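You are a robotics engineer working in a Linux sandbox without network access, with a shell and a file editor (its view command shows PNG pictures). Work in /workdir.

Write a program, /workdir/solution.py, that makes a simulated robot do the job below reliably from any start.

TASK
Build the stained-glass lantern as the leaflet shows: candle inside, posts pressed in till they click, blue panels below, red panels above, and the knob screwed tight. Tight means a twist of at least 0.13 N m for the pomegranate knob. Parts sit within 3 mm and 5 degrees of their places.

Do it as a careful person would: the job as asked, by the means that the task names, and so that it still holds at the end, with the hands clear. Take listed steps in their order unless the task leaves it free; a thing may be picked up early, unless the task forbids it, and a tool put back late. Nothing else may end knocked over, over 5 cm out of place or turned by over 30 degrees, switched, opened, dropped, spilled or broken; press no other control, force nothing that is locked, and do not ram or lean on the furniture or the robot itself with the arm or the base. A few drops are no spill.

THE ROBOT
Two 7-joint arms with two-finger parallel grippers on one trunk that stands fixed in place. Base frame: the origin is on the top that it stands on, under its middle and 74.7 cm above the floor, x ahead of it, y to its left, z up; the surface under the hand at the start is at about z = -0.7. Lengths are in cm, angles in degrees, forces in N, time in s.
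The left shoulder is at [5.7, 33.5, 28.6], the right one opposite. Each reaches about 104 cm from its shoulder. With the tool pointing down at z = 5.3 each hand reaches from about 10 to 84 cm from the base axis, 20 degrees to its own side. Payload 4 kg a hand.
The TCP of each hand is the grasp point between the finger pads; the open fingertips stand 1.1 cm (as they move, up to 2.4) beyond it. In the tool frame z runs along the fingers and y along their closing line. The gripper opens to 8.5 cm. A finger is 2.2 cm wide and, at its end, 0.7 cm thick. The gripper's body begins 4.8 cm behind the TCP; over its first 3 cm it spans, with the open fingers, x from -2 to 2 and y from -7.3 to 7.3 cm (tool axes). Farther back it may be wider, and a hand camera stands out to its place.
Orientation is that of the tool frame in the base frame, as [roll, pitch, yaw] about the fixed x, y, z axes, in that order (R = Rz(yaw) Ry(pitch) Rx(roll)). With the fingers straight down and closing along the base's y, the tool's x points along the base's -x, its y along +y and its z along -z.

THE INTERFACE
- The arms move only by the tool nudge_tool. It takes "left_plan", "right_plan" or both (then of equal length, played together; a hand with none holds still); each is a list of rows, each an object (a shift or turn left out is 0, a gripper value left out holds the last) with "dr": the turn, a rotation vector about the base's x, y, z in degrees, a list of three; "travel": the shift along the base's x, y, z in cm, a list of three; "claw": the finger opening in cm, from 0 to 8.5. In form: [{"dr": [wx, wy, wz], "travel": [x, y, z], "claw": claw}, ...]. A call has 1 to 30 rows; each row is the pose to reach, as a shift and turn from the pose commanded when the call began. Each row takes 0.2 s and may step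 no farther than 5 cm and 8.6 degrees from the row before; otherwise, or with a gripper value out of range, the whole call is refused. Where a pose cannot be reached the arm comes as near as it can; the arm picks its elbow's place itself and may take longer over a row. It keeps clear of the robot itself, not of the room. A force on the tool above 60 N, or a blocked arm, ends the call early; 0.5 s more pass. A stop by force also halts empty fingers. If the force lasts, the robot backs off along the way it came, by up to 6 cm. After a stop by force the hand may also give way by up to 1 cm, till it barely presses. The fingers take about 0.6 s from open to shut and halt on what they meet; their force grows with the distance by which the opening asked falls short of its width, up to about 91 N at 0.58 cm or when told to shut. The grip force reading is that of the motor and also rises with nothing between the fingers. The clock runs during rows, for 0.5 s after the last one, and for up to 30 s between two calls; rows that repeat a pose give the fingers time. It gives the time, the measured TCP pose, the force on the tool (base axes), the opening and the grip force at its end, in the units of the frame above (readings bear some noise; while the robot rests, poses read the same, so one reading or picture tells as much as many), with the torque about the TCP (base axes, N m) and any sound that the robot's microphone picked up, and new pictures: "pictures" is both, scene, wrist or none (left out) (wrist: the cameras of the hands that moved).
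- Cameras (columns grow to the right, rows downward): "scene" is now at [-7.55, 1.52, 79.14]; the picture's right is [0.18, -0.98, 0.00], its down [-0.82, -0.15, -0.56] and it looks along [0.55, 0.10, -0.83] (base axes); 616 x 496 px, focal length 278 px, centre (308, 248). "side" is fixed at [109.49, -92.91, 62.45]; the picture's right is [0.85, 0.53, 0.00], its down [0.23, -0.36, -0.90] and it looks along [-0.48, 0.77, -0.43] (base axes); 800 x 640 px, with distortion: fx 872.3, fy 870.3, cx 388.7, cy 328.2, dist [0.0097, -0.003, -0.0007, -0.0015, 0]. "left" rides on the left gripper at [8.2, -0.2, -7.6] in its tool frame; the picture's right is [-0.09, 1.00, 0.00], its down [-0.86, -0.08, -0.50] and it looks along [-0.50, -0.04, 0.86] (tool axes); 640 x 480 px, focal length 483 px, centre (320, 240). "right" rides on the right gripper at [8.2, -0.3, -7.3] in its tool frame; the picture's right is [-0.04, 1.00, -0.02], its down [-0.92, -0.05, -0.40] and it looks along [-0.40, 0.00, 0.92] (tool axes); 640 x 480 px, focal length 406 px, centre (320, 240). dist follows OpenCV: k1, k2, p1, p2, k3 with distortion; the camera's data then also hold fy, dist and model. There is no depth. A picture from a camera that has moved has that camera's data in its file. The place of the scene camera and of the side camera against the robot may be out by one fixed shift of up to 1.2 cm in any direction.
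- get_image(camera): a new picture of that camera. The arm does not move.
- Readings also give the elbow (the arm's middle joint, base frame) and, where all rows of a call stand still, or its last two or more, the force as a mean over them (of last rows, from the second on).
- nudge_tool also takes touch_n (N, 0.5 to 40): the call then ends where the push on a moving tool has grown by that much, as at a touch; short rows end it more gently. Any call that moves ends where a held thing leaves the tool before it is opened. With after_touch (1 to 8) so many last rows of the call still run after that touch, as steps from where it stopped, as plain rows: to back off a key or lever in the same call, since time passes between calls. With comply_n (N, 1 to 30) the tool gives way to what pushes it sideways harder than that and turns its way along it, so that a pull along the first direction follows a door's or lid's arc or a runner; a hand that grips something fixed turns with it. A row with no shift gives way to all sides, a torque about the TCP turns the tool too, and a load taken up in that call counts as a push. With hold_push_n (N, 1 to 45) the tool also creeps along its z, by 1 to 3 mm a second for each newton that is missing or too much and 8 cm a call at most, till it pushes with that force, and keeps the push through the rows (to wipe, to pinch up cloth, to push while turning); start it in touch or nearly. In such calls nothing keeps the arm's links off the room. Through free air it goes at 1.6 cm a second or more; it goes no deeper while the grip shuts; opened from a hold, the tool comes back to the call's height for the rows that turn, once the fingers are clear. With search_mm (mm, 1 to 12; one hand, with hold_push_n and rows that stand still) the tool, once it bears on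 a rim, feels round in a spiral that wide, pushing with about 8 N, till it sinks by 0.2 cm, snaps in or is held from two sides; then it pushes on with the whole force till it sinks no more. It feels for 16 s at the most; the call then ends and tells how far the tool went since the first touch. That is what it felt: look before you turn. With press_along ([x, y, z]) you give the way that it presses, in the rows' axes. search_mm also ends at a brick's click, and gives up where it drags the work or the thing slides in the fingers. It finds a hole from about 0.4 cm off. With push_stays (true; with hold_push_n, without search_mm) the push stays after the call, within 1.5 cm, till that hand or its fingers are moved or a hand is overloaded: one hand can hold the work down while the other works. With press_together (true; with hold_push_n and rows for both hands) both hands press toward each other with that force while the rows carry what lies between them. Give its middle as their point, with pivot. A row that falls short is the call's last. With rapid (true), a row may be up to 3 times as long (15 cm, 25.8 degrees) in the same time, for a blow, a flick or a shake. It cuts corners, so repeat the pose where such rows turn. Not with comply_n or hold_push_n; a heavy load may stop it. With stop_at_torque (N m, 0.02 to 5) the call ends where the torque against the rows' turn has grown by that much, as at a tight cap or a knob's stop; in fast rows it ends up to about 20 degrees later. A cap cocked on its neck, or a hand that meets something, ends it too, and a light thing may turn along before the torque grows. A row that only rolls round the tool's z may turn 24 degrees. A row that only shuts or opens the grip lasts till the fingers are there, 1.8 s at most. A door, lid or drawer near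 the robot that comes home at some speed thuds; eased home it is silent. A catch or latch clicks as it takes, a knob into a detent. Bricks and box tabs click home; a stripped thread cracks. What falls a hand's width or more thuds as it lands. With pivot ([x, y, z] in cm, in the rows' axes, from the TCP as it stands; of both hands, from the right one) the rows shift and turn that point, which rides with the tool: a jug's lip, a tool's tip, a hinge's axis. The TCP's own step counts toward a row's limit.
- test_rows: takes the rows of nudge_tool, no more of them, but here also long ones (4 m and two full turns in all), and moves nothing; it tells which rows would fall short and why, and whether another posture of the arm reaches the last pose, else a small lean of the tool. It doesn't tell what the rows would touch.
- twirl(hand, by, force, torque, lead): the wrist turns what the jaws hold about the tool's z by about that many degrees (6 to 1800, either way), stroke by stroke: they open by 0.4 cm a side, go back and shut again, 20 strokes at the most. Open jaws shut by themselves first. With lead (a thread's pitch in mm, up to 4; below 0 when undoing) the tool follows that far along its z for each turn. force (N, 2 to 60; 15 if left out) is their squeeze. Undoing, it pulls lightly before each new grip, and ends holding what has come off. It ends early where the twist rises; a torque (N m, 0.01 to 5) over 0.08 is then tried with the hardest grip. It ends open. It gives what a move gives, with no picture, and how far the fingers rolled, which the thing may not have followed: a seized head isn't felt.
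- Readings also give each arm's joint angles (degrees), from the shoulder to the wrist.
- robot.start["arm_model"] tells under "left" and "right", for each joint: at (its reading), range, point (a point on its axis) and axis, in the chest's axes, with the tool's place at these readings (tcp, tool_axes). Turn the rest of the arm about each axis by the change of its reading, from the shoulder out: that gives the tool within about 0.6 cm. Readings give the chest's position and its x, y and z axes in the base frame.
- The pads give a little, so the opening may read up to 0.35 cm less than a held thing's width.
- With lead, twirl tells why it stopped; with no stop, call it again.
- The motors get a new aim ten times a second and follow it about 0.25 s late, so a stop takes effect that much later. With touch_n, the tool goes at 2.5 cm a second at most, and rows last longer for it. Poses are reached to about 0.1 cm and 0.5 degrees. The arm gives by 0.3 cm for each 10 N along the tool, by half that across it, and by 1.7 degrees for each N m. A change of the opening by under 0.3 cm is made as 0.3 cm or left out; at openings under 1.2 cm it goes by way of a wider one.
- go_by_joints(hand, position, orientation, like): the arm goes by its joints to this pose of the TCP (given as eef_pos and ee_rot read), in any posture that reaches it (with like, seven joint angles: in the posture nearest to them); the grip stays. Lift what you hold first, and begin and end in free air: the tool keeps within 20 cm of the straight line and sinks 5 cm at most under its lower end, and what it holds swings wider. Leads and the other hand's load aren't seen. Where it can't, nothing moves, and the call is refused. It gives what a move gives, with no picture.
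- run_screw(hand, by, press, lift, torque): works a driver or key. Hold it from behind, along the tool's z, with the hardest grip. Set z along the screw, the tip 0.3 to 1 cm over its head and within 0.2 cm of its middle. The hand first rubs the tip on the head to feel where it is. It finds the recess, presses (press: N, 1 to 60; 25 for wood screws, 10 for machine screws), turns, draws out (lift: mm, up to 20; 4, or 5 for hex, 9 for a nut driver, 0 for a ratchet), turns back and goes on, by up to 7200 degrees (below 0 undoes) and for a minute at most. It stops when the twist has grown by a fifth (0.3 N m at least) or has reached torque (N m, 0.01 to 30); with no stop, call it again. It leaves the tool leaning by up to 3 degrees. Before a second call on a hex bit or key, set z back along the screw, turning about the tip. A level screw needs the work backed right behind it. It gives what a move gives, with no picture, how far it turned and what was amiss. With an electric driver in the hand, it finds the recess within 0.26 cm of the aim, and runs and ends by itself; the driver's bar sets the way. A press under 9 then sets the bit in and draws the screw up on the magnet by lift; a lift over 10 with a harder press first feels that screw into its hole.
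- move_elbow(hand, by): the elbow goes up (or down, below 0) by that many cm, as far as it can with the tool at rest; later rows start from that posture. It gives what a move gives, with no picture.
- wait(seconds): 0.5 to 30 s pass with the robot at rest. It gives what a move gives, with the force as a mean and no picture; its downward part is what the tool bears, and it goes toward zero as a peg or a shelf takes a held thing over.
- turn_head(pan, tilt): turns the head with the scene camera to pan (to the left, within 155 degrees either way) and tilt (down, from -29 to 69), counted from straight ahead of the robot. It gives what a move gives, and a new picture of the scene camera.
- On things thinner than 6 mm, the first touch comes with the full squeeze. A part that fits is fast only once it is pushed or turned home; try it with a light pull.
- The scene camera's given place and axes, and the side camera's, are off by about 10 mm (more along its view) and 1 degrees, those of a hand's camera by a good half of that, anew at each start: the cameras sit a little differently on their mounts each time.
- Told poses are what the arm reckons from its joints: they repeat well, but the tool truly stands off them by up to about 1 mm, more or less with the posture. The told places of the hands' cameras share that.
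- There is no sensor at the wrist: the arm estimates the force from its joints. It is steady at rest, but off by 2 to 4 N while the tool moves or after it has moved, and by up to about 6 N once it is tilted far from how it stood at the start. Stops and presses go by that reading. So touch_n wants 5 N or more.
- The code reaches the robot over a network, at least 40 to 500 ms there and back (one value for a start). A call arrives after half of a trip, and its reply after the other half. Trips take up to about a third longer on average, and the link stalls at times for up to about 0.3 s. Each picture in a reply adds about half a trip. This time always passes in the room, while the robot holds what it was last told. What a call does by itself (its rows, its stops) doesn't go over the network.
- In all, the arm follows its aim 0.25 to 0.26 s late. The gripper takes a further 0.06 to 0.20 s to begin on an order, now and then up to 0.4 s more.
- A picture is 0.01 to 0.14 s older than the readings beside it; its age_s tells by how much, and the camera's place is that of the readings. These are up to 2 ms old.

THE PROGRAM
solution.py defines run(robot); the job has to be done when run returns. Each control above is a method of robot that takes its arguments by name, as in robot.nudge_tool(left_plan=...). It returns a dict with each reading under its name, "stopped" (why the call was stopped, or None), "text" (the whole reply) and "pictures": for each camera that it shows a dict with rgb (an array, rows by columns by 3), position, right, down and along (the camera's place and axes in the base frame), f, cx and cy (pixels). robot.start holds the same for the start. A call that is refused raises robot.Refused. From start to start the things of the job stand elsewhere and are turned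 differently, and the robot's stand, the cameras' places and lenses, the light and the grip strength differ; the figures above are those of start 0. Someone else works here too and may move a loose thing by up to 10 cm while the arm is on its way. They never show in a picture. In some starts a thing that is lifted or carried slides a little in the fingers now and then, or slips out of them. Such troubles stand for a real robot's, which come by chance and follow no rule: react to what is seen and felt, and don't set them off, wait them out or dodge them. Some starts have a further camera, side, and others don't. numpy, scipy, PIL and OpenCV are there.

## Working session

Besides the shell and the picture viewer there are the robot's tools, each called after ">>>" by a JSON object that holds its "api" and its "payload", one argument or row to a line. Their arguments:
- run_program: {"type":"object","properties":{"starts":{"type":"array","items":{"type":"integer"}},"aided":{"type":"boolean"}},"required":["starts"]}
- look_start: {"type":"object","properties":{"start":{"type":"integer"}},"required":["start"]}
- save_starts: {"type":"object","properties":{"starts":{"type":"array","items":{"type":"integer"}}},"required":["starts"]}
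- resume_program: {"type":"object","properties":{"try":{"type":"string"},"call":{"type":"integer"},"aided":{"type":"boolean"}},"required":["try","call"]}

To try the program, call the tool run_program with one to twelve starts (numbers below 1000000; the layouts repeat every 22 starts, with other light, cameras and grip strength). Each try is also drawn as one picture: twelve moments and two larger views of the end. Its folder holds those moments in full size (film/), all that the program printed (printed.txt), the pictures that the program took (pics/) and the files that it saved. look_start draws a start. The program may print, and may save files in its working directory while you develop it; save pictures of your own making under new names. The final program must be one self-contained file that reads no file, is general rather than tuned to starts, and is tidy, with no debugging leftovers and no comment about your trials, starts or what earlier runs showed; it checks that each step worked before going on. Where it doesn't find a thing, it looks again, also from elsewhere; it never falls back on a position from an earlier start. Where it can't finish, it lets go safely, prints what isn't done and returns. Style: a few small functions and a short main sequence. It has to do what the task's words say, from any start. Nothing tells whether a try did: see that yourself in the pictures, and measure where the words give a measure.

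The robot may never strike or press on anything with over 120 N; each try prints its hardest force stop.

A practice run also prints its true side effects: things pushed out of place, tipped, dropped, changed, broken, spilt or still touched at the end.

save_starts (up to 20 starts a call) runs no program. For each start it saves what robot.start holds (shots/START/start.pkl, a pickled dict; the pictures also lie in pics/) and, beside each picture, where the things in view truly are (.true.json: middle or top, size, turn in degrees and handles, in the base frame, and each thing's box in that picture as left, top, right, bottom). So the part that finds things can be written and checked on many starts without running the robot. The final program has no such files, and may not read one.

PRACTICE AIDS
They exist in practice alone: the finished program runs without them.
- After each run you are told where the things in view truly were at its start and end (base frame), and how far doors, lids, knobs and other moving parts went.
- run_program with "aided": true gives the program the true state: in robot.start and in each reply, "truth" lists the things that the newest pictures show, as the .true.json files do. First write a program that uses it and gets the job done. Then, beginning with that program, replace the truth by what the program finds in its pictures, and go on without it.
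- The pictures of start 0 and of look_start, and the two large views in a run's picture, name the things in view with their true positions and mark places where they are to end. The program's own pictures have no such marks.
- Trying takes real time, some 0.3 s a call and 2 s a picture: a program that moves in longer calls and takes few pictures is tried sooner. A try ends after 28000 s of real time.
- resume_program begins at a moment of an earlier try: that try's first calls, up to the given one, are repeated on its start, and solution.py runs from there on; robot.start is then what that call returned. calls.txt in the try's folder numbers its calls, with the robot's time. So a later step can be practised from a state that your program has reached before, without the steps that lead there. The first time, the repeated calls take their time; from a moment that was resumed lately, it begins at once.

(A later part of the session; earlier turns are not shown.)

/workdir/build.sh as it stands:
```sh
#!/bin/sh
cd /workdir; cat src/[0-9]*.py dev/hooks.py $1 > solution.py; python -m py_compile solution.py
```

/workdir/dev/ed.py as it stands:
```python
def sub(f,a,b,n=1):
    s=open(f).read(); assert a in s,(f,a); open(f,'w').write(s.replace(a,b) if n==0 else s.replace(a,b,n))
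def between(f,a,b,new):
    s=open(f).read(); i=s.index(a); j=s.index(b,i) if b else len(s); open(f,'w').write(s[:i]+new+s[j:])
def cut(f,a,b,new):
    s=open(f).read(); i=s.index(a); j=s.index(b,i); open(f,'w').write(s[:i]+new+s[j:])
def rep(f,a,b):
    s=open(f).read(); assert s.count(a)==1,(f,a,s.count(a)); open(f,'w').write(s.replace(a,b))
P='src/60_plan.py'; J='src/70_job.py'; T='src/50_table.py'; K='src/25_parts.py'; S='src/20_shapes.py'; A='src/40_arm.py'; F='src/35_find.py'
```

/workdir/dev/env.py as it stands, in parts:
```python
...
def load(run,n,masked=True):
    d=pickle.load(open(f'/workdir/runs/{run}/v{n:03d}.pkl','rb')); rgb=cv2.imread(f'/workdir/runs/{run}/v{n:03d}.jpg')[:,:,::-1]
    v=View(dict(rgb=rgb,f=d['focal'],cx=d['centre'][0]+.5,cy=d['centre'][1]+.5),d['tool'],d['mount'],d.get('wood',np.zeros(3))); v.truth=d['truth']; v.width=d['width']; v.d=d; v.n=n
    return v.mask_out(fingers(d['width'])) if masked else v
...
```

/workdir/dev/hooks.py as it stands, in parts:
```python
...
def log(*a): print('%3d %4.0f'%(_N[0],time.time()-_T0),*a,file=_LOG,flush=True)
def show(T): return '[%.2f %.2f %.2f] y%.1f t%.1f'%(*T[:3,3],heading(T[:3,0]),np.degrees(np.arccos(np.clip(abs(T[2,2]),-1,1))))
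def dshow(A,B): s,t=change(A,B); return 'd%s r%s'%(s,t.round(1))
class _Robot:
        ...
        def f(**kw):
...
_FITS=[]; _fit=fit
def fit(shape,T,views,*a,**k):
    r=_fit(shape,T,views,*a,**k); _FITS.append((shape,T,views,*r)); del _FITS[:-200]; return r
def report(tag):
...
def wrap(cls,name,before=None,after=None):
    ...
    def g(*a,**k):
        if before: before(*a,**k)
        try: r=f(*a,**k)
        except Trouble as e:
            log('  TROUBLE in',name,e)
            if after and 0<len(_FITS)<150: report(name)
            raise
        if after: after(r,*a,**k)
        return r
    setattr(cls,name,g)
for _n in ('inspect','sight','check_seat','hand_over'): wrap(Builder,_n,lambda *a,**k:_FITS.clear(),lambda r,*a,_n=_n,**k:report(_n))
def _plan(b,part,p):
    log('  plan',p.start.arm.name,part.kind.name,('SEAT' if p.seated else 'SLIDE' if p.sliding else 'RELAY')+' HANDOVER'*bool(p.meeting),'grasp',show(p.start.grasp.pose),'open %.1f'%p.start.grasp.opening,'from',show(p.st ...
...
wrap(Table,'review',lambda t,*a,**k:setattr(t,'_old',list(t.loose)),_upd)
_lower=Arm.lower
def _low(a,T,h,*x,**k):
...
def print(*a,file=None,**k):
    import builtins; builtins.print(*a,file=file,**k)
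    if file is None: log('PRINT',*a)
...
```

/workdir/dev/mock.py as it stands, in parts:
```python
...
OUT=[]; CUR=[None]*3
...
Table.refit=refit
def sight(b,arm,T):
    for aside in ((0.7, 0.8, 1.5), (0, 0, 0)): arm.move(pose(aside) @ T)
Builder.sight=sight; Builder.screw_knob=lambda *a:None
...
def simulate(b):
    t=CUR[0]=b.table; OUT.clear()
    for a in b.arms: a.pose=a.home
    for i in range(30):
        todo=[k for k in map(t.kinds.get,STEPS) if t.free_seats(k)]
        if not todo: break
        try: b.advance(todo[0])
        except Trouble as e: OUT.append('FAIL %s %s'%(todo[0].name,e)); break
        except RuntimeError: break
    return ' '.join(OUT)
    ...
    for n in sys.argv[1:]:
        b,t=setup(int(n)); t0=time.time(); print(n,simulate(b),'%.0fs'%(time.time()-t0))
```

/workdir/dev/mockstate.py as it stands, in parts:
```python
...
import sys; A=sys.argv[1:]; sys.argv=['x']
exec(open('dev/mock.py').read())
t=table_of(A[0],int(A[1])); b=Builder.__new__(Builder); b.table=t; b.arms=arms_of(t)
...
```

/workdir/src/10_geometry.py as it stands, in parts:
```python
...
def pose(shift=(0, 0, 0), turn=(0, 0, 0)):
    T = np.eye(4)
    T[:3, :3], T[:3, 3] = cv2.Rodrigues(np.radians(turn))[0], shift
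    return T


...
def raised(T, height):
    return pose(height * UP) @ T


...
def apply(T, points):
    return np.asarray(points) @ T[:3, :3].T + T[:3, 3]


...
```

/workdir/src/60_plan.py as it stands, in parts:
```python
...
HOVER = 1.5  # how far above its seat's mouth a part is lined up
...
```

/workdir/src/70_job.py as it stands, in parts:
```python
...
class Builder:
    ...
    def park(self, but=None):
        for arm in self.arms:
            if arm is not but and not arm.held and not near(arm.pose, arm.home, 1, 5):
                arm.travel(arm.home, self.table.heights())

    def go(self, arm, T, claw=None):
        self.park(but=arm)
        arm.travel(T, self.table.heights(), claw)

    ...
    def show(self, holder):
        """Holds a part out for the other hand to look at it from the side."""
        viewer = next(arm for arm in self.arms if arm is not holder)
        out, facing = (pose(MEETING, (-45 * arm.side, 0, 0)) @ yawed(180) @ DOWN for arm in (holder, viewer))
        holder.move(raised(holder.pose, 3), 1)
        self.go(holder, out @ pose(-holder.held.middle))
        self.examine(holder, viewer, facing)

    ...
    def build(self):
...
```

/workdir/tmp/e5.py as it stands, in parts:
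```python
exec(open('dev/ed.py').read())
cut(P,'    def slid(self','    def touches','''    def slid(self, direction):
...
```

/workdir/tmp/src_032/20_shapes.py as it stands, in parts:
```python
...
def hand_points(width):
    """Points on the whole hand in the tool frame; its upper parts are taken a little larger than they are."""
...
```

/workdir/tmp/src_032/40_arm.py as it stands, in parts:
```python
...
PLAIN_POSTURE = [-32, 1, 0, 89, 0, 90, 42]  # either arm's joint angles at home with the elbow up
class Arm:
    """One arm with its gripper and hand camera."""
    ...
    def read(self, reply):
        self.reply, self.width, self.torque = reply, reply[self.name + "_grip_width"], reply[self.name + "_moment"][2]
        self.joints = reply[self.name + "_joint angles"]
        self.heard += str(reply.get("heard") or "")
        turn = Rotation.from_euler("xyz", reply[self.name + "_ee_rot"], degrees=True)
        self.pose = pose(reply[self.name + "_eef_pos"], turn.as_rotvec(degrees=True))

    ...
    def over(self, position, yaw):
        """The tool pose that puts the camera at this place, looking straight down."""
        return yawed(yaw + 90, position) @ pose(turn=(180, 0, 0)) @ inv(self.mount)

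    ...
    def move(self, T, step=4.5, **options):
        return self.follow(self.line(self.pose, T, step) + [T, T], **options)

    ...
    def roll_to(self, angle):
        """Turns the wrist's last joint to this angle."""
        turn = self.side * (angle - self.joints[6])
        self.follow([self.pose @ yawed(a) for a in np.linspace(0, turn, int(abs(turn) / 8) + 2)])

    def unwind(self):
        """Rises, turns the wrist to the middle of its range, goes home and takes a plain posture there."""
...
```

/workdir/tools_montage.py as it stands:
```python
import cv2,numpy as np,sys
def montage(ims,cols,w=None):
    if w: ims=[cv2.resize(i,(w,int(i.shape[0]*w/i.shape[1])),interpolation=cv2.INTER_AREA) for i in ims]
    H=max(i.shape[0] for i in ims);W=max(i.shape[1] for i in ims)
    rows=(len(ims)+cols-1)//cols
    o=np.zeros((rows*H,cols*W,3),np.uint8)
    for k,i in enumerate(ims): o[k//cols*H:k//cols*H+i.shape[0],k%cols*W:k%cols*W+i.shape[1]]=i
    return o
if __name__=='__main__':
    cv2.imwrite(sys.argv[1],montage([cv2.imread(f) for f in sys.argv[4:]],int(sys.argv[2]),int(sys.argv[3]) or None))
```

```bash
cd /workdir && export OMP_NUM_THREADS=1 OPENBLAS_NUM_THREADS=1 && cat > /tmp/e.py <<'E'
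exec(open('dev/ed.py').read())
rep('dev/mock.py','''def sight(b,arm,T):
''','''GAPS={}; ARMS=[]
def seen_in_hand(h,views):
    v=next(a for a in ARMS if a is not h)
    pts=np.r_[hand_points(round(h.width,1)),h.held.points]
    g=min(cKDTree(apply(h.pose,pts)).query(apply(v.pose@pose((0,y,0)),hand_points(8.5)))[0].min() for y in (0,8))
    GAPS[h.held.kind.name]=round(float(min(g,GAPS.get(h.held.kind.name,99))),1)
    return h.pose@h.held.pose,1
def sight(b,arm,T):
    if os.environ.get('SHOW'): b.show(arm); b.go(arm,raised(T,HOVER))
''')
rep('dev/mock.py',"t=CUR[0]=b.table; OUT.clear()","t=CUR[0]=b.table; OUT.clear(); ARMS[:]=b.arms")
rep('dev/mock.py',"print(n,simulate(b),'%.0fs'%(time.time()-t0))","print(n,simulate(b),'%.0fs'%(time.time()-t0))\n    print(GAPS)")
rep('dev/hooks.py',"('inspect','sight','check_seat','hand_over')","('inspect','sight','check_seat','examine')")
rep('dev/hooks.py',"del _FITS[:-200]","del _FITS[:-400]")
rep('dev/hooks.py',"if after and 0<len(_FITS)<150","if after and 0<len(_FITS)<390")
rep('dev/hooks.py',"def _plan(b,part,p):","""_sih=seen_in_hand
def seen_in_hand(h,views):
    T,s=_sih(h,views); log('   seen in hand %.2f'%s,h.held.kind.name,dshow(np.eye(4),inv(h.pose@h.held.pose)@T))
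    pickle.dump(dict(pose=h.pose,width=h.width,held=(h.held.kind.name,h.held.pose),views=[v.n for v in views]),open('h%03d.pkl'%_N[0],'wb')); return T,s
def _plan(b,part,p):""")
rep('dev/hooks.py',"_lower=Arm.lower","wrap(Table,'find_lantern',None,lambda r,t,v:log('  lantern',r,'%.2f'%max(f[4] for f in _FITS[-5:] or [[0]*5]),show(t.base)))\n_lower=Arm.lower")
E
python /tmp/e.py; (SHOW=1 python dev/mock.py 23 24 27 28 32 > /tmp/h0.txt 2>&1 & SHOW=1 python dev/mock.py 35 36 38 39 43 > /tmp/h1.txt 2>&1; wait); cat /tmp/h0.txt /tmp/h1.txt | cut -c1-600
```

```text
23 U l20 l20 l20 l l r r r r r r rH[-3.2  2.1  0. ]>[-0.8  0.   2. ]90 rH[-3.2  2.1  0. ]>[0.8 0.  2. ]90 r r r r l10 l10 r 49s
24 U l10 l10 l l l r r r r r20 r10 r10 l r r r r l l relay(l knob [32. 38.]->[38. 24.]) r 55s
27 U l10 l10 !UNREACH[60.22 -13.49 25.02] yaw -3.8 tilt 170.0 U l10 l10 l r r r r r10 r20 !UNREACH[55.42 -2.74 26.86] yaw -3.8 tilt 160.0 U !UNREACH[56.12 -1.94 23.86] yaw -3.8 tilt 160.0 r10 relay(r rail [ 23. -35.]->[ 38. -12.]) r r r r r l10 l10 relay(l knob [42. 39.]->[42. 24.]) r 56s
28 U l30 l30 l10 l10 l r r r r r r r r20 r r r r l10 l10 r 47s
32 U l l l l l r r r r r10 r10 r relay(r rail [ 54. -15.]->[ 38. -24.]) r10 r r r r l l l 52s
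{'candle': 7.1, 'post': 7.6, 'blue panel': 7.5, 'rail': 7.4, 'red panel': 7.5, 'frame': 2.1, 'roof': 6.7, 'knob': 7.2}
35 U relay(l base [55.  3.]->[52.  0.]) l30 l10 l l l r r r r r r r20 r10 r r r r l l relay(l knob [35. 31.]->[38. 24.]) r 55s
36 U relay(l base [65.  4.]->[50. -2.]) l10 l10 l l l r r r r r r r r20 r r r r l l l 50s
38 U U relay(l base [54.  8.]->[42.  8.]) l20 l l l l r r r r r r r10 l r r r r l l relay(l knob [35. 39.]->[46. 40.]) l 62s
39 U l10 l l l l r r r r r l r10 HAND(r rail [ 49. -43.]->[ 46. -28.]) r r r r r l l relay(l knob [35. 31.]->[38. 24.]) r 61s
43 U l l10 l l l r r r r r10 r10 r20 relay(r rail [ 20. -41.]->[38.  8.]) l r r r r l l10 r 53s
{'candle': 7.1, 'post': 7.7, 'blue panel': 7.5, 'rail': 7.4, 'red panel': 7.5, 'frame': 2.0, 'roof': 6.7, 'knob': 7.2}
```

```bash
cd /workdir && sed -i 's/self.examine(holder, viewer, facing)/self.examine(holder, viewer, facing @ pose(-3 * UP))/' src/70_job.py && cat > tmp/r.py <<'E'
RESUME='/workdir/runs/030_start118/s321.pkl'
PATIENCE=2
def resumed(b):
    _td=b.table.to_do; b.table.to_do=lambda: (_td() if _td()[0].name in('blue panel',) else [])
    b.build(); b.park(); print('to do',[k.name for k in _td()])
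E
./build.sh tmp/r.py
```

```text
(no output)
```

>>> {"api": "resume_program", "payload": {
  "try": "030_start118",
  "call": 321,
  "aided": true
}}

```text
start 118: the program ran to its end; ended at 1568 s after 256 calls; force stops 0; side effects: none; picture: runs/033_start118/film.png
truly, at the start (base frame, cm): lantern base middle [53.7, 5.6, 0.7], turned -96.0 degrees; lantern candle middle [30.5, 24.9, 1.8], turned 151.0 degrees; blue lattice panel middle [47.2, -26.9, 3.4], turned 94.0 degrees; red lattice panel middle [57.1, -13.1, 3.4], turned -86.0 degrees; cross rail middle [16.9, -20.8, -0.1], turned 55.0 degrees; blue lattice panel middle [63.4, -25.8, 3.4], turned -86.0 degrees; red lattice panel middle [49.6, -15.0, 3.4], turned -97.0 degrees; cross rail middle [41.5, -32.6, 0.6], turned -174.0 degrees; blue lattice panel middle [52.6, -26.6, 3.4], turned 94.0 degrees; red lattice panel middle [44.2, -13.7, 3.4], turned -74.0 degrees; cross rail middle [16.8, -30.1, -0.1], turned 13.0 degrees; blue lattice panel middle [56.0, -26.0, 3.4], turned 87.0 degrees; red lattice panel middle [60.5, -14.4, 3.4], turned 107.0 degrees; cross rail middle [36.2, -10.0, 0.6], turned 52.0 degrees; top frame middle [57.0, 29.6, 0.7], turned 37.0 degrees; lantern roof middle [51.0, 47.0, 3.2], turned -6.0 degrees
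truly, at the end (base frame, cm): lantern base middle [40.3, 9.0, 0.7], turned -95.0 degrees; lantern candle middle [40.3, 9.0, 3.1], turned 161.0 degrees; blue lattice panel middle [40.7, 14.0, 5.6], turned -5.0 degrees; red lattice panel middle [57.4, -11.9, 3.4], turned -85.0 degrees; cross rail middle [16.9, -20.8, -0.1], turned 55.0 degrees; blue lattice panel middle [39.8, 3.9, 5.6], turned -5.0 degrees; red lattice panel middle [50.3, -13.9, 3.4], turned -96.0 degrees; cross rail middle [42.4, -32.1, 0.6], turned -173.0 degrees; blue lattice panel middle [45.3, 8.6, 5.6], turned 85.0 degrees; red lattice panel middle [41.2, -14.3, 0.3], turned -74.0 degrees; cross rail middle [16.8, -30.1, -0.1], turned 13.0 degrees; blue lattice panel middle [35.3, 9.4, 5.6], turned 85.0 degrees; red lattice panel middle [60.0, -13.2, 2.7], turned 95.0 degrees; cross rail middle [29.9, -2.4, -0.1], turned -22.0 degrees; top frame middle [57.0, 29.6, 0.7], turned 37.0 degrees; lantern roof middle [51.0, 47.0, 3.2], turned -6.0 degrees
Looking again: the hand missed the blue panel
Looking again: the hand missed the blue panel
to do ['rail', 'red panel', 'frame', 'roof', 'knob']
calls 577 wall 1477
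```

```bash
cd /workdir; sed -n '21,200p' runs/033_start118/log.txt | sed -E 's/review \[[0-9, ]+\]/review/' | cut -c1-230
```

```text
387  423     r go_by_joints {'hand': 'right', 'position': [34.0, -50.0, 40.0], 'orientation': [180.0, 0.0, 10.000000000000002], 'like': [-32, 1, 0, 89, 0, 90, 42]} [34.02, -50.0, 39.96] F [-2.3, 1.6, 0.0] M -0.18 w 8.47 0.0 
392  431     l go_by_joints {'hand': 'left', 'position': [34.0, 50.0, 40.0], 'orientation': [180.0, 0.0, -10.000000000000002], 'like': [-32, 1, 0, 89, 0, 90, 42]} [34.04, 50.01, 39.94] F [-0.5, 2.6, 1.6] M 0.24 w 2.48 0.0 
416  566   lantern True 0.13 [41.12 9.88 -0.70] y93.8 t0.0
428  806   review missing {'red panel': 1} base [41.12 9.88 -0.70] y93.8 t0.0 [('blue panel', '[50.08 0.57 0.41] y6.4 t76.2'), ('red panel', '[57.37 -11.90 3.42] y94.9 t5.2')]
428  806 ADVANCE blue panel [  52   35  -20  102   67   57 -105] [ 68  -1 101  89   1  90  43]
432  838     r go_by_joints {'hand': 'right', 'position': [34.0, -50.0, 40.0], 'orientation': [180.0, 0.0, 10.000000000000002], 'like': [-32, 1, 0, 89, 0, 90, 42]} [33.97, -49.98, 39.94] F [-1.1, 2.3, -0.5] M 0.06 w 8.47 0.0 
436  849     r  {} [51.65, 2.8, 11.15] F [-0.4, 2.8, -1.5] M -0.1 w 8.47 0.0 right hand out of reach, approached as far as the arm can: row 6 (row 6: joint 1 at its end (1 is at the shoulder); short by 2.5 cm and 0.0 degrees)
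437  850     r  {} [51.86, 2.7, 14.42] F [0.7, 1.5, -0.4] M -0.12 w 8.47 0.1 right hand out of reach, approached as far as the arm can: row 1 (row 1: joint 1 at its end (1 is at the shoulder); short by 1.0 cm and 0.0 degrees)
440  863     r go_by_joints {'hand': 'right', 'position': [34.0, -50.0, 40.0], 'orientation': [180.0, 0.0, 10.000000000000002], 'like': [-32, 1, 0, 89, 0, 90, 42]} [33.98, -50.05, 39.97] F [-0.5, 3.0, 0.6] M 0.03 w 8.47 0.2 
442  869   fit inspect 0.44 d[-0.06 -0.13  0.01] r[-0.1  0.4  1.9] [0.44 0.43 0.43]
442  869   plan right blue panel SEAT HANDOVER grasp [-3.28 1.49 0.00] y180.0 t90.0 open 7.6 from [50.03 0.58 0.34] y-173.7 t76.5 to [41.46 4.85 5.55] y-176.2 t0.0
444  877     r  {'touch_n': 7} [53.48, 0.75, 1.93] F [0.1, 1.9, -0.3] M -0.1 w 7.65 0.2 stopped in row 21: touch
445  879     r  {} [53.51, 0.65, 1.82] F [-0.5, 1.2, -0.7] M -0.14 w 7.11 17.8 
446  881     r  {} [53.51, 0.68, 1.82] F [-0.3, 2.2, -1.0] M -0.16 w 7.11 31.2 
447  884     l  {} [33.99, 49.97, 40.0] F [-0.1, 0.5, -0.5] M 0.22 w 2.52 0.0 
449  889     r  {} [53.51, 0.68, 1.82] F [-0.3, 1.9, -1.2] M -0.16 w 7.55 0.0 
450  890   TROUBLE in carry_out the hand missed the blue panel
450  890   TROUBLE in advance the hand missed the blue panel
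450  890 PRINT Looking again: the hand missed the blue panel
456  902     l go_by_joints {'hand': 'left', 'position': [34.0, 50.0, 40.0], 'orientation': [180.0, 0.0, -10.000000000000002], 'like': [-32, 1, 0, 89, 0, 90, 42]} [33.99, 50.0, 39.98] F [-0.5, 1.5, 0.9] M 0.12 w 2.52 0.0 
480  983   lantern True 0.18 [40.19 8.94 -0.70] y85.5 t0.0
492 1126   review missing {'red panel': 1} base [40.19 8.94 -0.70] y85.5 t0.0 [('blue panel', '[49.40 -0.47 0.52] y23.4 t73.0')]
520 1190   lantern True 0.63 [40.20 8.96 -0.70] y85.5 t0.0
532 1308   review missing {} base [40.20 8.96 -0.70] y85.5 t0.0 [('red panel', '[5.70 -56.82 2.75] y4.9 t5.4')]
532 1308 ADVANCE blue panel [-13   1  19  88   0  90  42] [  89   41   51   95   -4   48 -106]
536 1342     r go_by_joints {'hand': 'right', 'position': [34.0, -50.0, 40.0], 'orientation': [180.0, 0.0, 10.000000000000002], 'like': [-32, 1, 0, 89, 0, 90, 42]} [33.97, -50.06, 39.99] F [-1.2, 2.1, -1.0] M -0.1 w 8.53 0.0 
540 1352   fit inspect 0.69 d[-0.04  0.   -0.  ] r[-4.8 -0.3  0.5] [0.69 0.69 0.69]
540 1352   plan right blue panel SEAT HANDOVER grasp [-3.28 1.49 0.00] y180.0 t90.0 open 7.6 from [49.39 -0.49 0.50] y-157.0 t77.9 to [39.80 3.92 5.55] y175.5 t0.0
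543 1365     r  {'touch_n': 7} [52.48, 0.57, 1.59] F [0.0, 1.4, -1.7] M -0.04 w 7.65 0.0 
544 1367     r  {} [52.59, 0.58, 1.76] F [0.2, -0.5, 2.8] M -0.07 w 6.8 17.3 
545 1370     r  {} [52.56, 0.58, 1.77] F [0.0, -0.2, 2.2] M -0.1 w 6.8 30.7 
552 1396    seen in hand 0.84 blue panel d[-0.04 -0.16  0.12] r[-2.6 -0.8  0.6]
553 1403   fit examine 0.84 d[-1.19 -2.25  0.12] r[ -2.8   0.2 -41.4] [0.8  0.58 0.58]
554 1405     l  {} [37.08, 12.03, 45.81] F [1.5, 0.3, 1.5] M 0.08 w 2.48 0.1 
555 1413     l  {'touch_n': 7} [41.65, 2.43, 35.39] F [1.1, 1.7, 0.9] M 0.01 w 2.48 0.0 
556 1414     l  {'touch_n': 7} [41.68, 2.47, 35.43] F [1.0, 1.8, 0.9] M 0.03 w 2.48 0.1 
557 1416     l  {} [41.68, 2.47, 35.42] F [1.1, 1.6, 1.1] M 0.0 w 0.48 28.9 
558 1418     r  {} [47.47, 0.54, 32.88] F [0.4, 3.2, -1.5] M 0.01 w 7.68 0.0 
565 1439      true in hand [-0.02  0.   -0.09] tilt 0
567 1441      true in hand [-0.03 -0.04 -0.06] tilt 0
567 1442   fit sight 0.77 d[ 0.   -0.    0.25] r[ 0.  0. -0.] [0.76 0.74 0.71]
567 1442   fit sight 0.70 d[-0.  0.  0.] r[-0.  0. -0.] [0.7 0.7 0.7]
569 1455     l  {'touch_n': 6} [41.03, 3.82, 14.94] F [0.4, 1.0, 0.9] M 0.28 w 0.48 28.6 
570 1461     l  {'touch_n': 6} [41.02, 3.83, 10.24] F [1.4, 3.5, 0.5] M 0.16 w 0.48 28.9 stopped in row 15: touch
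570 1461    left [-0.01  0.    0.1 ] of 15.5
571 1463     l  {} [41.03, 3.83, 10.24] F [1.5, 3.3, 0.3] M 0.18 w 2.48 0.0 
576 1473   fit check_seat 0.67 d[-0.01  0.02 -0.  ] r[-0.   0.  -0.1] [0.67 0.67 0.67]
576 1473   fit check_seat 0.59 d[0.   0.02 0.11] r[-0.3  0.  -0.1] 
577 1477 PRINT to do ['rail', 'red panel', 'frame', 'roof', 'knob']
577 1477 PRINT calls 577 wall 1477
```

```bash
cd /workdir && sed -n '1,21p' runs/033_start118/log.txt | cut -c1-330; sed -n '360,392p' runs/033_start118/calls.txt | tr '\n' ';'; ls runs/033_start118/*examine* runs/033_start118/film
```

```text
321    0 ADVANCE blue panel [13  1 46 89  0 90 43] [ 49  32 -18  90  10  60  15]
325   13   fit inspect 0.64 d[ 0.11 -0.02 -0.03] r[-2.8  0.2  2.1] [0.63 0.63 0.63]
325   15   plan right blue panel SLIDE grasp [0.00 2.97 0.00] y0.0 t90.0 open 1.0 from [47.50 -2.54 0.69] y3.3 t71.5 to [50.33 -3.53 0.54] y3.5 t85.5
327   21     r  {'touch_n': 6} [47.52, -3.45, 3.85] F [-0.5, 1.7, -1.1] M -0.2 w 1.05 0.0 
328   24     r  {'touch_n': 6} [47.52, -3.56, 2.95] F [-0.1, 1.7, -1.3] M -0.17 w 1.05 0.1 stopped in row 10: touch
328   24    left [ 0.05 -0.07  0.15] of 1.0
329   31     r  {'hold_push_n': 6, 'press_along': [0, 0, -1]} [50.28, -4.32, 2.78] F [-1.8, 3.9, 5.3] M -0.13 w 1.09 0.4 
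330   33 ADVANCE blue panel [13  1 46 89  0 90 43] [  7  43 -22 100  -5  32  46]
334   41   fit inspect 0.57 d[-0.39 -0.25 -0.42] r[ 9.1 -0.4  0.1] [0.56 0.54 0.54]
334   41   plan right blue panel SEAT HANDOVER grasp [-3.28 1.49 0.00] y180.0 t90.0 open 7.6 from [49.88 -3.06 0.83] y-176.3 t81.4 to [41.15 2.90 5.55] y174.6 t0.0
336   48     r  {'touch_n': 7} [53.15, -2.96, 2.09] F [-1.9, 1.5, 2.8] M -0.08 w 7.65 0.7 
337   51     r  {} [53.32, -3.01, 2.3] F [-0.6, 0.6, 5.5] M -0.2 w 6.73 1.9 
338   56     r  {} [53.3, -2.73, 2.49] F [1.1, 3.8, 7.9] M -0.14 w 0.0 23.0 
339   60     l  {} [34.01, 50.01, 39.96] F [0.6, 1.3, -0.1] M 0.25 w 2.48 0.0 
341   69     r  {} [53.34, -2.74, 2.51] F [-0.7, 2.6, -1.1] M -0.14 w 7.62 0.1 
342   71   TROUBLE in carry_out the hand missed the blue panel
342   71   TROUBLE in advance the hand missed the blue panel
342   71 PRINT Looking again: the hand missed the blue panel
371  155   lantern True 0.06 [41.63 7.92 -0.70] y84.6 t0.0
383  390   review [349, 351, 353, 355, 357, 359, 361, 363, 365, 367, 369, 371, 373, 375, 377, 379, 381, 383] missing {'blue panel': 1, 'red panel': 2} base [41.63 7.92 -0.70] y84.6 t0.0 [('rail', '[29.87 -2.38 -0.12] y158.0 t0.0'), ('red panel', '[50.27 -13.86 3.42] y84.3 t0.0'), ('red panel', '[41.17 -14.28 0.28] y106.3 t90.0')
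387  423     r go_by_joints {'hand': 'right', 'position': [34.0, -50.0, 40.0], 'orientation': [180.0, 0.0, 10.000000000000002], 'like': [-32, 1, 0, 89, 0, 90, 42]} [34.02, -50.0, 39.96] F [-2.3, 1.6, 0.0] M -0.18 w 8.47 0.0 
360 878.4 s nudge_tool;361 878.8 s get_image;362 881.1 s nudge_tool;363 881.5 s get_image;364 883.8 s nudge_tool;365 884.2 s get_image;366 886.6 s nudge_tool;367 886.9 s get_image;368 889.2 s nudge_tool;369 889.6 s get_image;370 891.9 s nudge_tool;371 892.4 s get_image;372 927.9 s nudge_tool;373 928.3 s get_image;374 933.2 s nudge_tool;375 933.6 s get_image;376 936.5 s nudge_tool;377 937.0 s get_image;378 940.1 s nudge_tool;379 940.5 s get_image;380 943.5 s nudge_tool;381 943.9 s get_image;382 947.0 s nudge_tool;383 947.3 s get_image;384 980.7 s nudge_tool;385 983.0 s nudge_tool;386 986.5 s nudge_tool;387 994.1 s go_by_joints;388 996.4 s nudge_tool;389 997.9 s nudge_tool;390 1000.1 s nudge_tool;391 1002.6 s nudge_tool;392 1005.7 s go_by_joints;runs/033_start118/o550_examine.jpg
runs/033_start118/o552_examine.jpg

runs/033_start118/film:
00_786s.png
01_829s.png
02_873s.png
03_981s.png
04_1033s.png
05_1087s.png
06_1145s.png
07_1206s.png
08_1270s.png
09_1436s.png
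10_1513s.png
11_1568s.png
```

View /workdir/runs/033_start118/film.png

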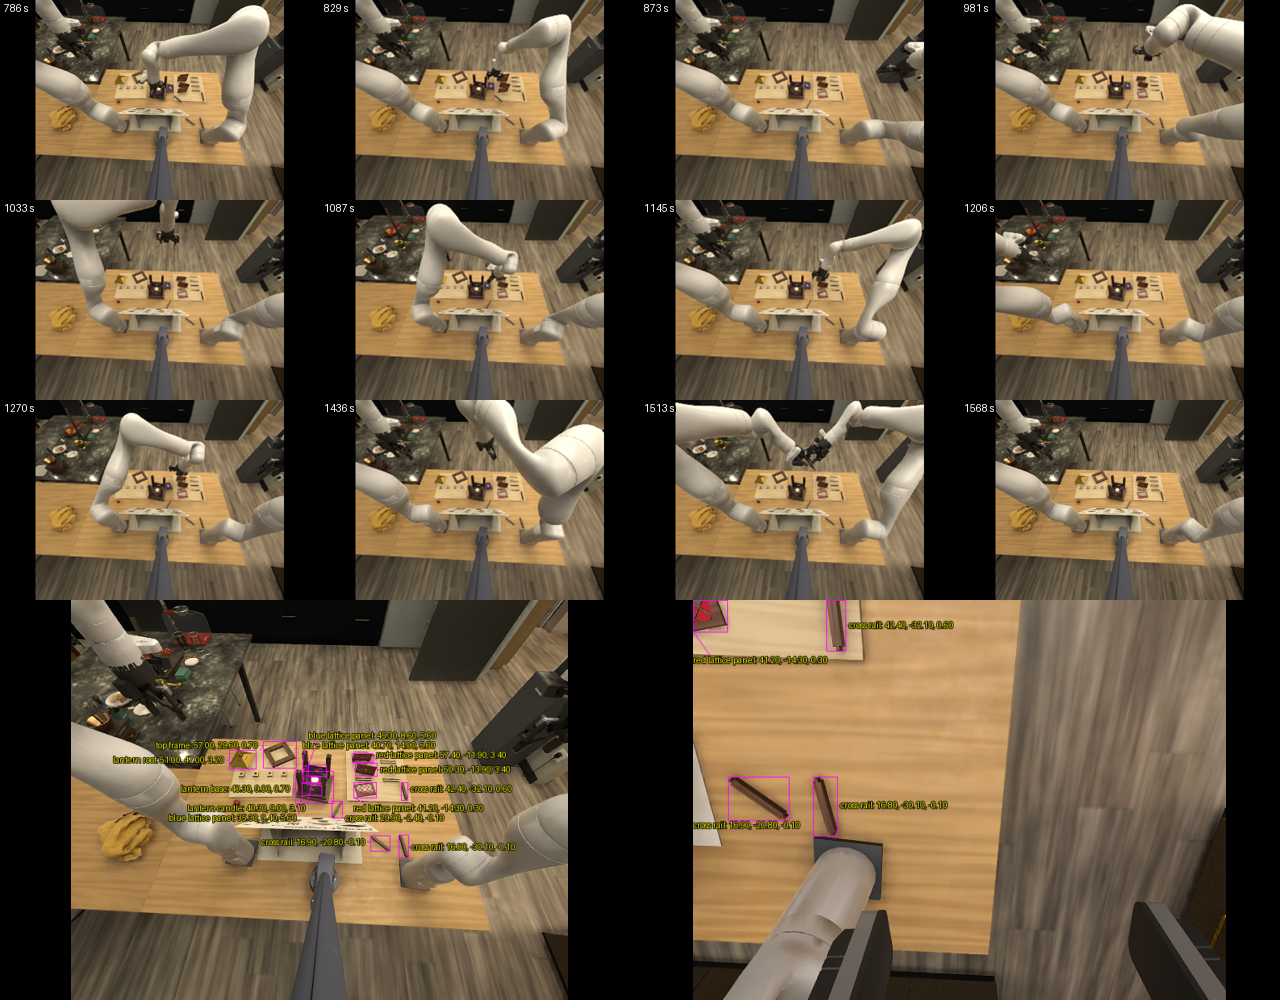

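```bash
cd /workdir && cat > dev/moved.py <<'E'
exec(open('/workdir/dev/env.py').read())
run=sys.argv[1]; known={}
for f in sorted(glob.glob(f'runs/{run}/v*.pkl'),key=lambda f:int(f.split('/v')[-1][:-4])):
    d=pickle.load(open(f,'rb')); n=int(f.split('/v')[-1][:-4]); out=[]
    for x in d['truth'] or []:
        L=known.setdefault(x['name'],[]); c=np.array(x['centre'])
        if not any(norm(c-k)<.25 for k in L): out.append('%s %s t%s'%(x['name'],x['centre'],x['tilt'])); L.append(c)
    if out or len(sys.argv)>2: print(n,show(d['tool']),'; '.join(out))
E
python dev/moved.py 033_start118 all | head -75 | cut -c1-420
```

```text
323 [55.11 -7.16 10.30] yaw 65.0 tilt 168.9 lantern base [41.6, 7.9, 0.7] t0; lantern candle [41.6, 7.9, 3.1] t0; blue lattice panel [42.1, 12.9, 5.6] t0; red lattice panel [57.1, -13.1, 3.4] t0; cross rail [16.9, -20.8, -0.1] t0; blue lattice panel [47.5, -2.5, 0.5] t72; red lattice panel [49.6, -15.0, 3.4] t0; cross rail [41.5, -32.6, 0.6] t0; blue lattice panel [46.6, 7.4, 5.6] t0; red lattice panel [44.2, -13.7, 
325 [43.14 -2.09 16.87] yaw 64.9 tilt 168.7 
332 [54.13 -11.04 9.46] yaw 3.4 tilt 175.7 red lattice panel [57.3, -13.9, 3.4] t0; blue lattice panel [49.8, -3.1, 0.2] t77; red lattice panel [49.8, -15.7, 3.4] t0; cross rail [41.6, -33.3, 0.6] t0; red lattice panel [44.4, -14.4, 3.4] t0; red lattice panel [60.7, -15.3, 3.4] t0; cross rail [36.5, -10.7, 0.6] t0
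334 [53.21 2.94 10.60] yaw 3.5 tilt 175.4 
349 [21.28 -60.49 37.17] yaw 3.6 tilt 155.9 lantern base [41.3, 9.9, 0.7] t0; lantern candle [41.3, 9.9, 3.1] t0; blue lattice panel [40.9, 14.9, 5.6] t0; red lattice panel [57.4, -11.9, 3.4] t5; blue lattice panel [50.2, 0.7, 0.3] t76; red lattice panel [50.3, -13.9, 3.4] t0; cross rail [42.4, -32.1, 0.6] t0; blue lattice panel [46.3, 10.2, 5.6] t0; red lattice panel [41.2, -14.3, 0.3] t90; blue lattice panel [36.3,
351 [36.41 -60.55 37.11] yaw 3.7 tilt 155.9 
353 [51.38 -60.48 37.17] yaw 3.7 tilt 155.9 
355 [51.32 -43.61 37.25] yaw 3.7 tilt 155.8 
357 [36.34 -43.55 37.17] yaw 3.7 tilt 156.0 
359 [21.38 -43.50 37.16] yaw 3.5 tilt 156.1 
361 [21.35 -26.57 37.15] yaw 3.7 tilt 156.1 
363 [36.34 -26.49 37.25] yaw 3.8 tilt 155.7 
365 [51.36 -26.49 37.12] yaw 3.6 tilt 156.0 
367 [51.33 -9.55 37.16] yaw 3.6 tilt 156.0 
369 [36.43 -9.60 37.20] yaw 3.6 tilt 156.0 
371 [21.33 -9.46 37.18] yaw 3.6 tilt 155.7 
373 [52.25 -13.21 16.75] yaw 58.2 tilt 139.9 
375 [54.01 -7.22 19.28] yaw 0.9 tilt 168.5 
377 [54.02 -1.17 19.65] yaw 5.5 tilt 166.9 
379 [48.71 1.80 18.78] yaw 11.3 tilt 149.4 
381 [41.99 -0.46 22.92] yaw 10.2 tilt 139.1 
383 [43.72 -7.10 16.70] yaw -1.7 tilt 139.6 
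394 [27.43 54.27 37.73] yaw -5.7 tilt 155.0 
396 [42.45 54.24 37.67] yaw -5.4 tilt 155.1 
398 [57.39 54.19 37.66] yaw -5.7 tilt 154.9 
400 [57.42 37.35 37.66] yaw -6.1 tilt 154.9 
402 [42.46 37.25 37.65] yaw -5.6 tilt 155.2 
404 [27.43 37.23 37.63] yaw -5.6 tilt 155.2 
406 [27.41 20.32 37.63] yaw -5.8 tilt 154.7 
408 [42.49 20.24 37.64] yaw -5.8 tilt 154.9 
410 [57.35 20.21 37.63] yaw -5.5 tilt 155.2 
412 [57.44 3.28 37.66] yaw -5.9 tilt 154.9 
414 [42.48 3.28 37.73] yaw -5.8 tilt 155.1 
416 [27.45 3.19 37.64] yaw -5.4 tilt 155.2 
418 [49.80 -8.57 18.75] yaw -14.0 tilt 151.3 
420 [55.13 -5.59 19.71] yaw -7.8 tilt 169.0 
422 [55.17 0.60 19.62] yaw -2.5 tilt 165.5 
424 [51.26 2.40 25.28] yaw 57.4 tilt 165.2 
426 [46.06 -2.66 18.62] yaw 62.8 tilt 147.9 
428 [44.63 -5.38 17.73] yaw -12.6 tilt 139.5 
435 [52.85 -8.26 7.97] yaw 6.5 tilt 166.2 
442 [51.39 5.34 11.32] yaw 6.3 tilt 166.2 lantern base [40.3, 9.0, 0.7] t0; lantern candle [40.3, 9.0, 3.1] t0; blue lattice panel [40.7, 13.9, 5.6] t0; blue lattice panel [49.5, -0.9, 0.3] t76; blue lattice panel [45.3, 8.5, 5.6] t0; blue lattice panel [35.3, 9.4, 5.6] t0
458 [30.45 51.23 37.68] yaw -5.8 tilt 154.8 blue lattice panel [49.4, -0.4, 0.3] t75
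460 [45.46 51.31 37.67] yaw -5.7 tilt 155.0 
462 [60.45 51.24 37.71] yaw -6.0 tilt 154.9 
464 [60.48 34.28 37.77] yaw -5.7 tilt 155.1 
466 [45.39 34.25 37.62] yaw -5.7 tilt 155.1 
468 [30.49 34.30 37.68] yaw -5.7 tilt 155.1 
470 [30.43 17.21 37.64] yaw -5.4 tilt 155.0 
472 [45.44 17.23 37.69] yaw -6.0 tilt 154.8 
474 [60.44 17.33 37.62] yaw -5.7 tilt 155.0 
476 [60.40 0.27 37.66] yaw -5.7 tilt 155.0 
478 [45.45 0.28 37.63] yaw -5.8 tilt 155.3 
480 [30.45 0.22 37.71] yaw -5.7 tilt 154.9 
482 [49.97 -5.16 18.75] yaw -13.4 tilt 151.3 
484 [55.35 -2.16 19.78] yaw -8.1 tilt 168.9 
486 [55.33 4.02 19.53] yaw -2.2 tilt 165.4 
488 [51.53 4.00 19.63] yaw 57.5 tilt 165.4 
490 [44.88 3.89 17.67] yaw -0.5 tilt 137.9 
492 [46.35 -5.23 17.76] yaw 59.2 tilt 138.2 
498 [21.37 -60.50 37.19] yaw 3.7 tilt 155.9 
500 [36.40 -60.48 37.16] yaw 3.6 tilt 156.1 
502 [51.32 -60.57 37.09] yaw 3.6 tilt 156.1 
504 [51.33 -43.60 37.29] yaw 3.8 tilt 155.6 
506 [36.42 -43.46 37.08] yaw 3.9 tilt 155.9 
508 [21.34 -43.54 37.24] yaw 3.5 tilt 156.0 
510 [21.39 -26.55 37.12] yaw 3.7 tilt 156.1 
512 [36.37 -26.51 37.23] yaw 3.7 tilt 156.0 
514 [51.38 -26.50 37.15] yaw 3.3 tilt 155.6 
516 [51.31 -9.52 37.18] yaw 3.7 tilt 155.8 
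518 [36.39 -9.65 37.13] yaw 3.8 tilt 156.1 
520 [21.39 -9.51 37.27] yaw 3.8 tilt 156.2 
522 [52.53 -9.74 16.75] yaw 57.6 tilt 139.5 
524 [54.16 -3.92 19.31] yaw 1.0 tilt 168.7 
526 [54.14 2.23 19.67] yaw 6.0 tilt 166.8 
```

```bash
cd /workdir && cat > /tmp/a.py <<'E'
import re,glob,collections,numpy as np
C={0:collections.Counter(),1:collections.Counter()}
for f in sorted(glob.glob('runs/0[23]*/log.txt')):
    last=[None,None]
    for l in open(f):
        if 'ADVANCE' in l:
            js=[tuple(map(int,x.split())) for x in re.findall(r'\[(.*?)\]',l)]
            for i,j in enumerate(js):
                if j!=last[i] and abs(j[1])<4 and abs(j[3]-89)<4: C[i][j[2]//15*15]+=1
                last[i]=j
for i in C: print(i,sorted(C[i].items()))
E
python /tmp/a.py; grep -h "at its end" runs/02[4-9]*/log.txt runs/03*/log.txt | sed -E 's/.*(left|right) hand out of reach.*(joint [0-9]).*/\1 \2/' | sort | uniq -c; grep -c "at its end" runs/02[6-9]*/log.txt runs/03*/log.txt; python - <<'E'
import pickle,numpy as np
s=pickle.load(open('/workdir/shots/0/start.pkl','rb'))
for k,m in s['arm_model'].items(): print(k,{a:np.round(b,1).tolist() for a,b in m.items()})
E
grep ADVANCE runs/030_start110/log.txt
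```

```text
0 [(-30, 1), (-15, 16), (0, 30), (15, 32), (30, 32), (45, 8), (60, 1)]
1 [(-45, 1), (-30, 4), (-15, 34), (0, 37), (15, 18), (30, 18), (45, 14), (90, 2), (105, 2), (120, 3), (135, 1), (150, 2)]
      5 left joint 3
      2 left joint 4
      1 left joint 6
     19 right joint 1
      3 right joint 3
      2 right joint 6
runs/026_start55/log.txt:0
runs/026_start56/log.txt:0
runs/026_start57/log.txt:0
runs/026_start59/log.txt:1
runs/026_start60/log.txt:0
runs/026_start62/log.txt:0
runs/026_start64/log.txt:0
runs/026_start83/log.txt:2
runs/027_start59/log.txt:1
runs/028_start59/log.txt:0
runs/029_start59/log.txt:7
runs/030_start110/log.txt:0
runs/030_start111/log.txt:0
runs/030_start115/log.txt:0
runs/030_start116/log.txt:1
runs/030_start118/log.txt:7
runs/030_start124/log.txt:0
runs/032_start118/log.txt:0
runs/033_start118/log.txt:2
 70  298 ADVANCE base [-25   1   7  88   0  90  42] [-145  -10  -97   86  -10   92   58]
 86  370 ADVANCE base [ 21  36 -10 104   9  41 -46] [-40   2  -9  88   0  90  41]
 86  370 ADVANCE candle [ 21  36 -10 104   9  41 -46] [-40   2  -9  88   0  90  41]
107  409 ADVANCE post [ 15  46 -23  75  20  72   8] [-40   2  -9  88   0  90  41]
129  453 ADVANCE post [ 15  46 -30  55  21  84  39] [-40   2  -9  88   0  90  41]
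151  500 ADVANCE post [  8  22 -11  92   5  66 -32] [-40   2  -9  88   0  90  41]
173  552 ADVANCE post [ 17  35 -31  75  18  75  31] [-40   2  -9  88   0  90  41]
195  603 ADVANCE blue panel [  6  26 -30  88  14  68  41] [-40   2  -9  88   0  90  41]
218  661 ADVANCE blue panel [-33   2  -1  88   0  91  42] [ 31  43 -30  74  21  69  39]
240  708 ADVANCE blue panel [-33   2  -1  88   0  91  42] [ 56  53   6  47  -5  80 -41]
262  753 ADVANCE blue panel [-33   2  -1  88   0  91  42] [ 48  44   3  66  -2  70 -35]
284  800 ADVANCE rail [-33   2  -1  88   0  91  42] [ 40  32 -21  90  13  60  36]
305  844 ADVANCE rail [-33   2  -1  88   0  91  42] [ 36  40 -19  72  13  70  45]
327  893 ADVANCE rail [ -2  23 -28 104  12  56 -43] [-15   1  17  88   0  90  42]
348  936 ADVANCE rail [ 11  30 -28  93  15  61 -55] [-15   1  17  88   0  90  42]
371  984 ADVANCE red panel [-40   2  -9  87   0  91  41] [ 46  37 -23  79  20  75  29]
392 1031 ADVANCE red panel [-40   2  -9  87   0  91  41] [ 34  38 -24  65  15  80  44]
413 1079 ADVANCE red panel [-40   2  -9  87   0  91  41] [ 59  53  18  34 -14  94 -38]
434 1131 ADVANCE red panel [-40   2  -9  87   0  91  41] [ 55  41  17  58 -11  82 -30]
455 1185 ADVANCE frame [-40   2  -9  87   0  91  41] [48 26 -9 83  4 71 44]
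477 1232 ADVANCE roof [  8  31 -37  78  19  77  33] [ 0  1 32 89  0 90 42]
498 1275 ADVANCE knob [  7  26 -27  74  12  82   1] [ 0  1 32 89  0 90 42]Traceback (most recent call last):
  File "<stdin>", line 3, in <module>
    return _wrapfunc(a, 'round', decimals=decimals, out=out)
    return _wrapit(obj, method, *args, **kwds)
    result = getattr(arr, method)(*args, **kwds)
numpy._core._exceptions._UFuncOutputCastingError: Cannot cast ufunc 'multiply' output from dtype('float64') to dtype('bool') with casting rule 'same_kind'
```

```bash
cd /workdir && cat > tmp/x.py <<'E'
def _run(robot):
    rng=np.random.default_rng(1)
    for name in ('right','left'):
        a=Arm(robot,name); print(name,robot.start['arm_model'][name]['range'])
        a.unwind()
        for i in range(6):
            a.move(a.over((rng.uniform(35,60),a.side*rng.uniform(-5,30),48),180+rng.uniform(-60,60)))
            a.move(a.over((rng.uniform(24,40),a.side*rng.uniform(20,60),48),180+rng.uniform(-60,60)))
            a.roll_to(0); a.move(a.home); out=[a.joints[:3]]
            T=pose((14*(i>1),0,0))@a.home
            turn = Rotation.from_matrix(T[:3, :3]).as_euler("xyz", degrees=True)
            try: a.read(robot.go_by_joints(hand=name, position=T[:3, 3].tolist(), orientation=turn.tolist(), like=[-22,16,0,74,0,90,32] if i>1 else PLAIN_POSTURE))
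            except robot.Refused as e: print(e)
            out.append(a.joints[:3])
            try: a.read(robot.move_elbow(hand=name,by=20))
            except robot.Refused as e: print(e)
            print(i,*np.round(out),np.round(a.joints))
        a.move(a.home)
E
./build.sh tmp/x.py
```

```text
(no output)
```

>>> {"api": "run_program", "payload": {
  "starts": [118],
  "aided": true
}}

```text
start 118: the program ran to its end; ended at 221 s after 81 calls; force stops 0; side effects: none; picture: runs/034_start118/film.png
truly, at the start (base frame, cm): lantern base middle [53.7, 5.6, 0.7], turned -96.0 degrees; lantern candle middle [30.5, 24.9, 1.8], turned 151.0 degrees; blue lattice panel middle [47.2, -26.9, 3.4], turned 94.0 degrees; red lattice panel middle [57.1, -13.1, 3.4], turned -86.0 degrees; cross rail middle [16.9, -20.8, -0.1], turned 55.0 degrees; blue lattice panel middle [63.4, -25.8, 3.4], turned -86.0 degrees; red lattice panel middle [49.6, -15.0, 3.4], turned -97.0 degrees; cross rail middle [41.5, -32.6, 0.6], turned -174.0 degrees; blue lattice panel middle [52.6, -26.6, 3.4], turned 94.0 degrees; red lattice panel middle [44.2, -13.7, 3.4], turned -74.0 degrees; cross rail middle [16.8, -30.1, -0.1], turned 13.0 degrees; blue lattice panel middle [56.0, -26.0, 3.4], turned 87.0 degrees; red lattice panel middle [60.5, -14.4, 3.4], turned 107.0 degrees; cross rail middle [36.2, -10.0, 0.6], turned 52.0 degrees; top frame middle [57.0, 29.6, 0.7], turned 37.0 degrees; lantern roof middle [51.0, 47.0, 3.2], turned -6.0 degrees
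truly, at the end (base frame, cm): lantern base middle [53.7, 5.6, 0.7], turned -96.0 degrees; lantern candle middle [30.5, 24.9, 1.8], turned 151.0 degrees; blue lattice panel middle [47.2, -26.9, 3.4], turned 94.0 degrees; red lattice panel middle [57.1, -13.1, 3.4], turned -86.0 degrees; cross rail middle [16.9, -20.8, -0.1], turned 55.0 degrees; blue lattice panel middle [63.4, -25.8, 3.4], turned -86.0 degrees; red lattice panel middle [49.6, -15.0, 3.4], turned -97.0 degrees; cross rail middle [41.5, -32.6, 0.6], turned -174.0 degrees; blue lattice panel middle [52.6, -26.6, 3.4], turned 94.0 degrees; red lattice panel middle [44.2, -13.7, 3.4], turned -74.0 degrees; cross rail middle [16.8, -30.1, -0.1], turned 13.0 degrees; blue lattice panel middle [56.0, -26.0, 3.4], turned 87.0 degrees; red lattice panel middle [60.5, -14.4, 3.4], turned 107.0 degrees; cross rail middle [36.2, -10.0, 0.6], turned 52.0 degrees; top frame middle [57.0, 29.6, 0.7], turned 37.0 degrees; lantern roof middle [51.0, 47.0, 3.2], turned -6.0 degrees
right [[-175.0, 175.0], [-126.0, 126.0], [-175.0, 175.0], [2.0, 145.0], [-175.0, 175.0], [-117.0, 117.0], [-175.0, 175.0]]
0 [13.  1. 46.] [-12.   1.  20.] [-12.   1.  20.  88.  -0.  91.  42.]
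1 [20.  1. 52.] [-18.   1.  14.] [-18.   1.  14.  88.  -0.  90.  42.]
2 [-21.   2.  11.] [-18.  19.   7.] [-18.  19.   7.  66.  -2.  95.  34.]
3 [13.  1. 46.] [-18.  19.   6.] [-18.  19.   6.  66.  -2.  95.  34.]
4 [-14.   1.  17.] [-18.  19.   7.] [-18.  19.   7.  66.  -2.  95.  34.]
5 [48.  1. 82.] [-18.  20.   6.] [-18.  19.   6.  66.  -2.  95.  34.]
left [[-175.0, 175.0], [-126.0, 126.0], [-175.0, 175.0], [2.0, 145.0], [-175.0, 175.0], [-117.0, 117.0], [-175.0, 175.0]]
0 [-18.   1.  14.] [-18.   2.  14.] [-18.   2.  14.  88.  -0.  91.  42.]
1 [ 70. -17.  81.] [-30.   2.   2.] [-30.   2.   2.  88.   0.  90.  42.]
2 [-25.   2.   7.] [-20.  19.   4.] [-20.  19.   4.  66.  -2.  95.  34.]
3 [ 86. -38.  65.] [-17.  19.   8.] [-17.  19.   8.  66.  -3.  95.  34.]
4 [ 71. -18.  80.] [-18.  19.   7.] [-18.  19.   7.  66.  -2.  95.  34.]
5 [15.  1. 48.] [-18.  20.   6.] [-18.  20.   6.  66.  -2.  95.  34.]
calls 81 wall 167
```

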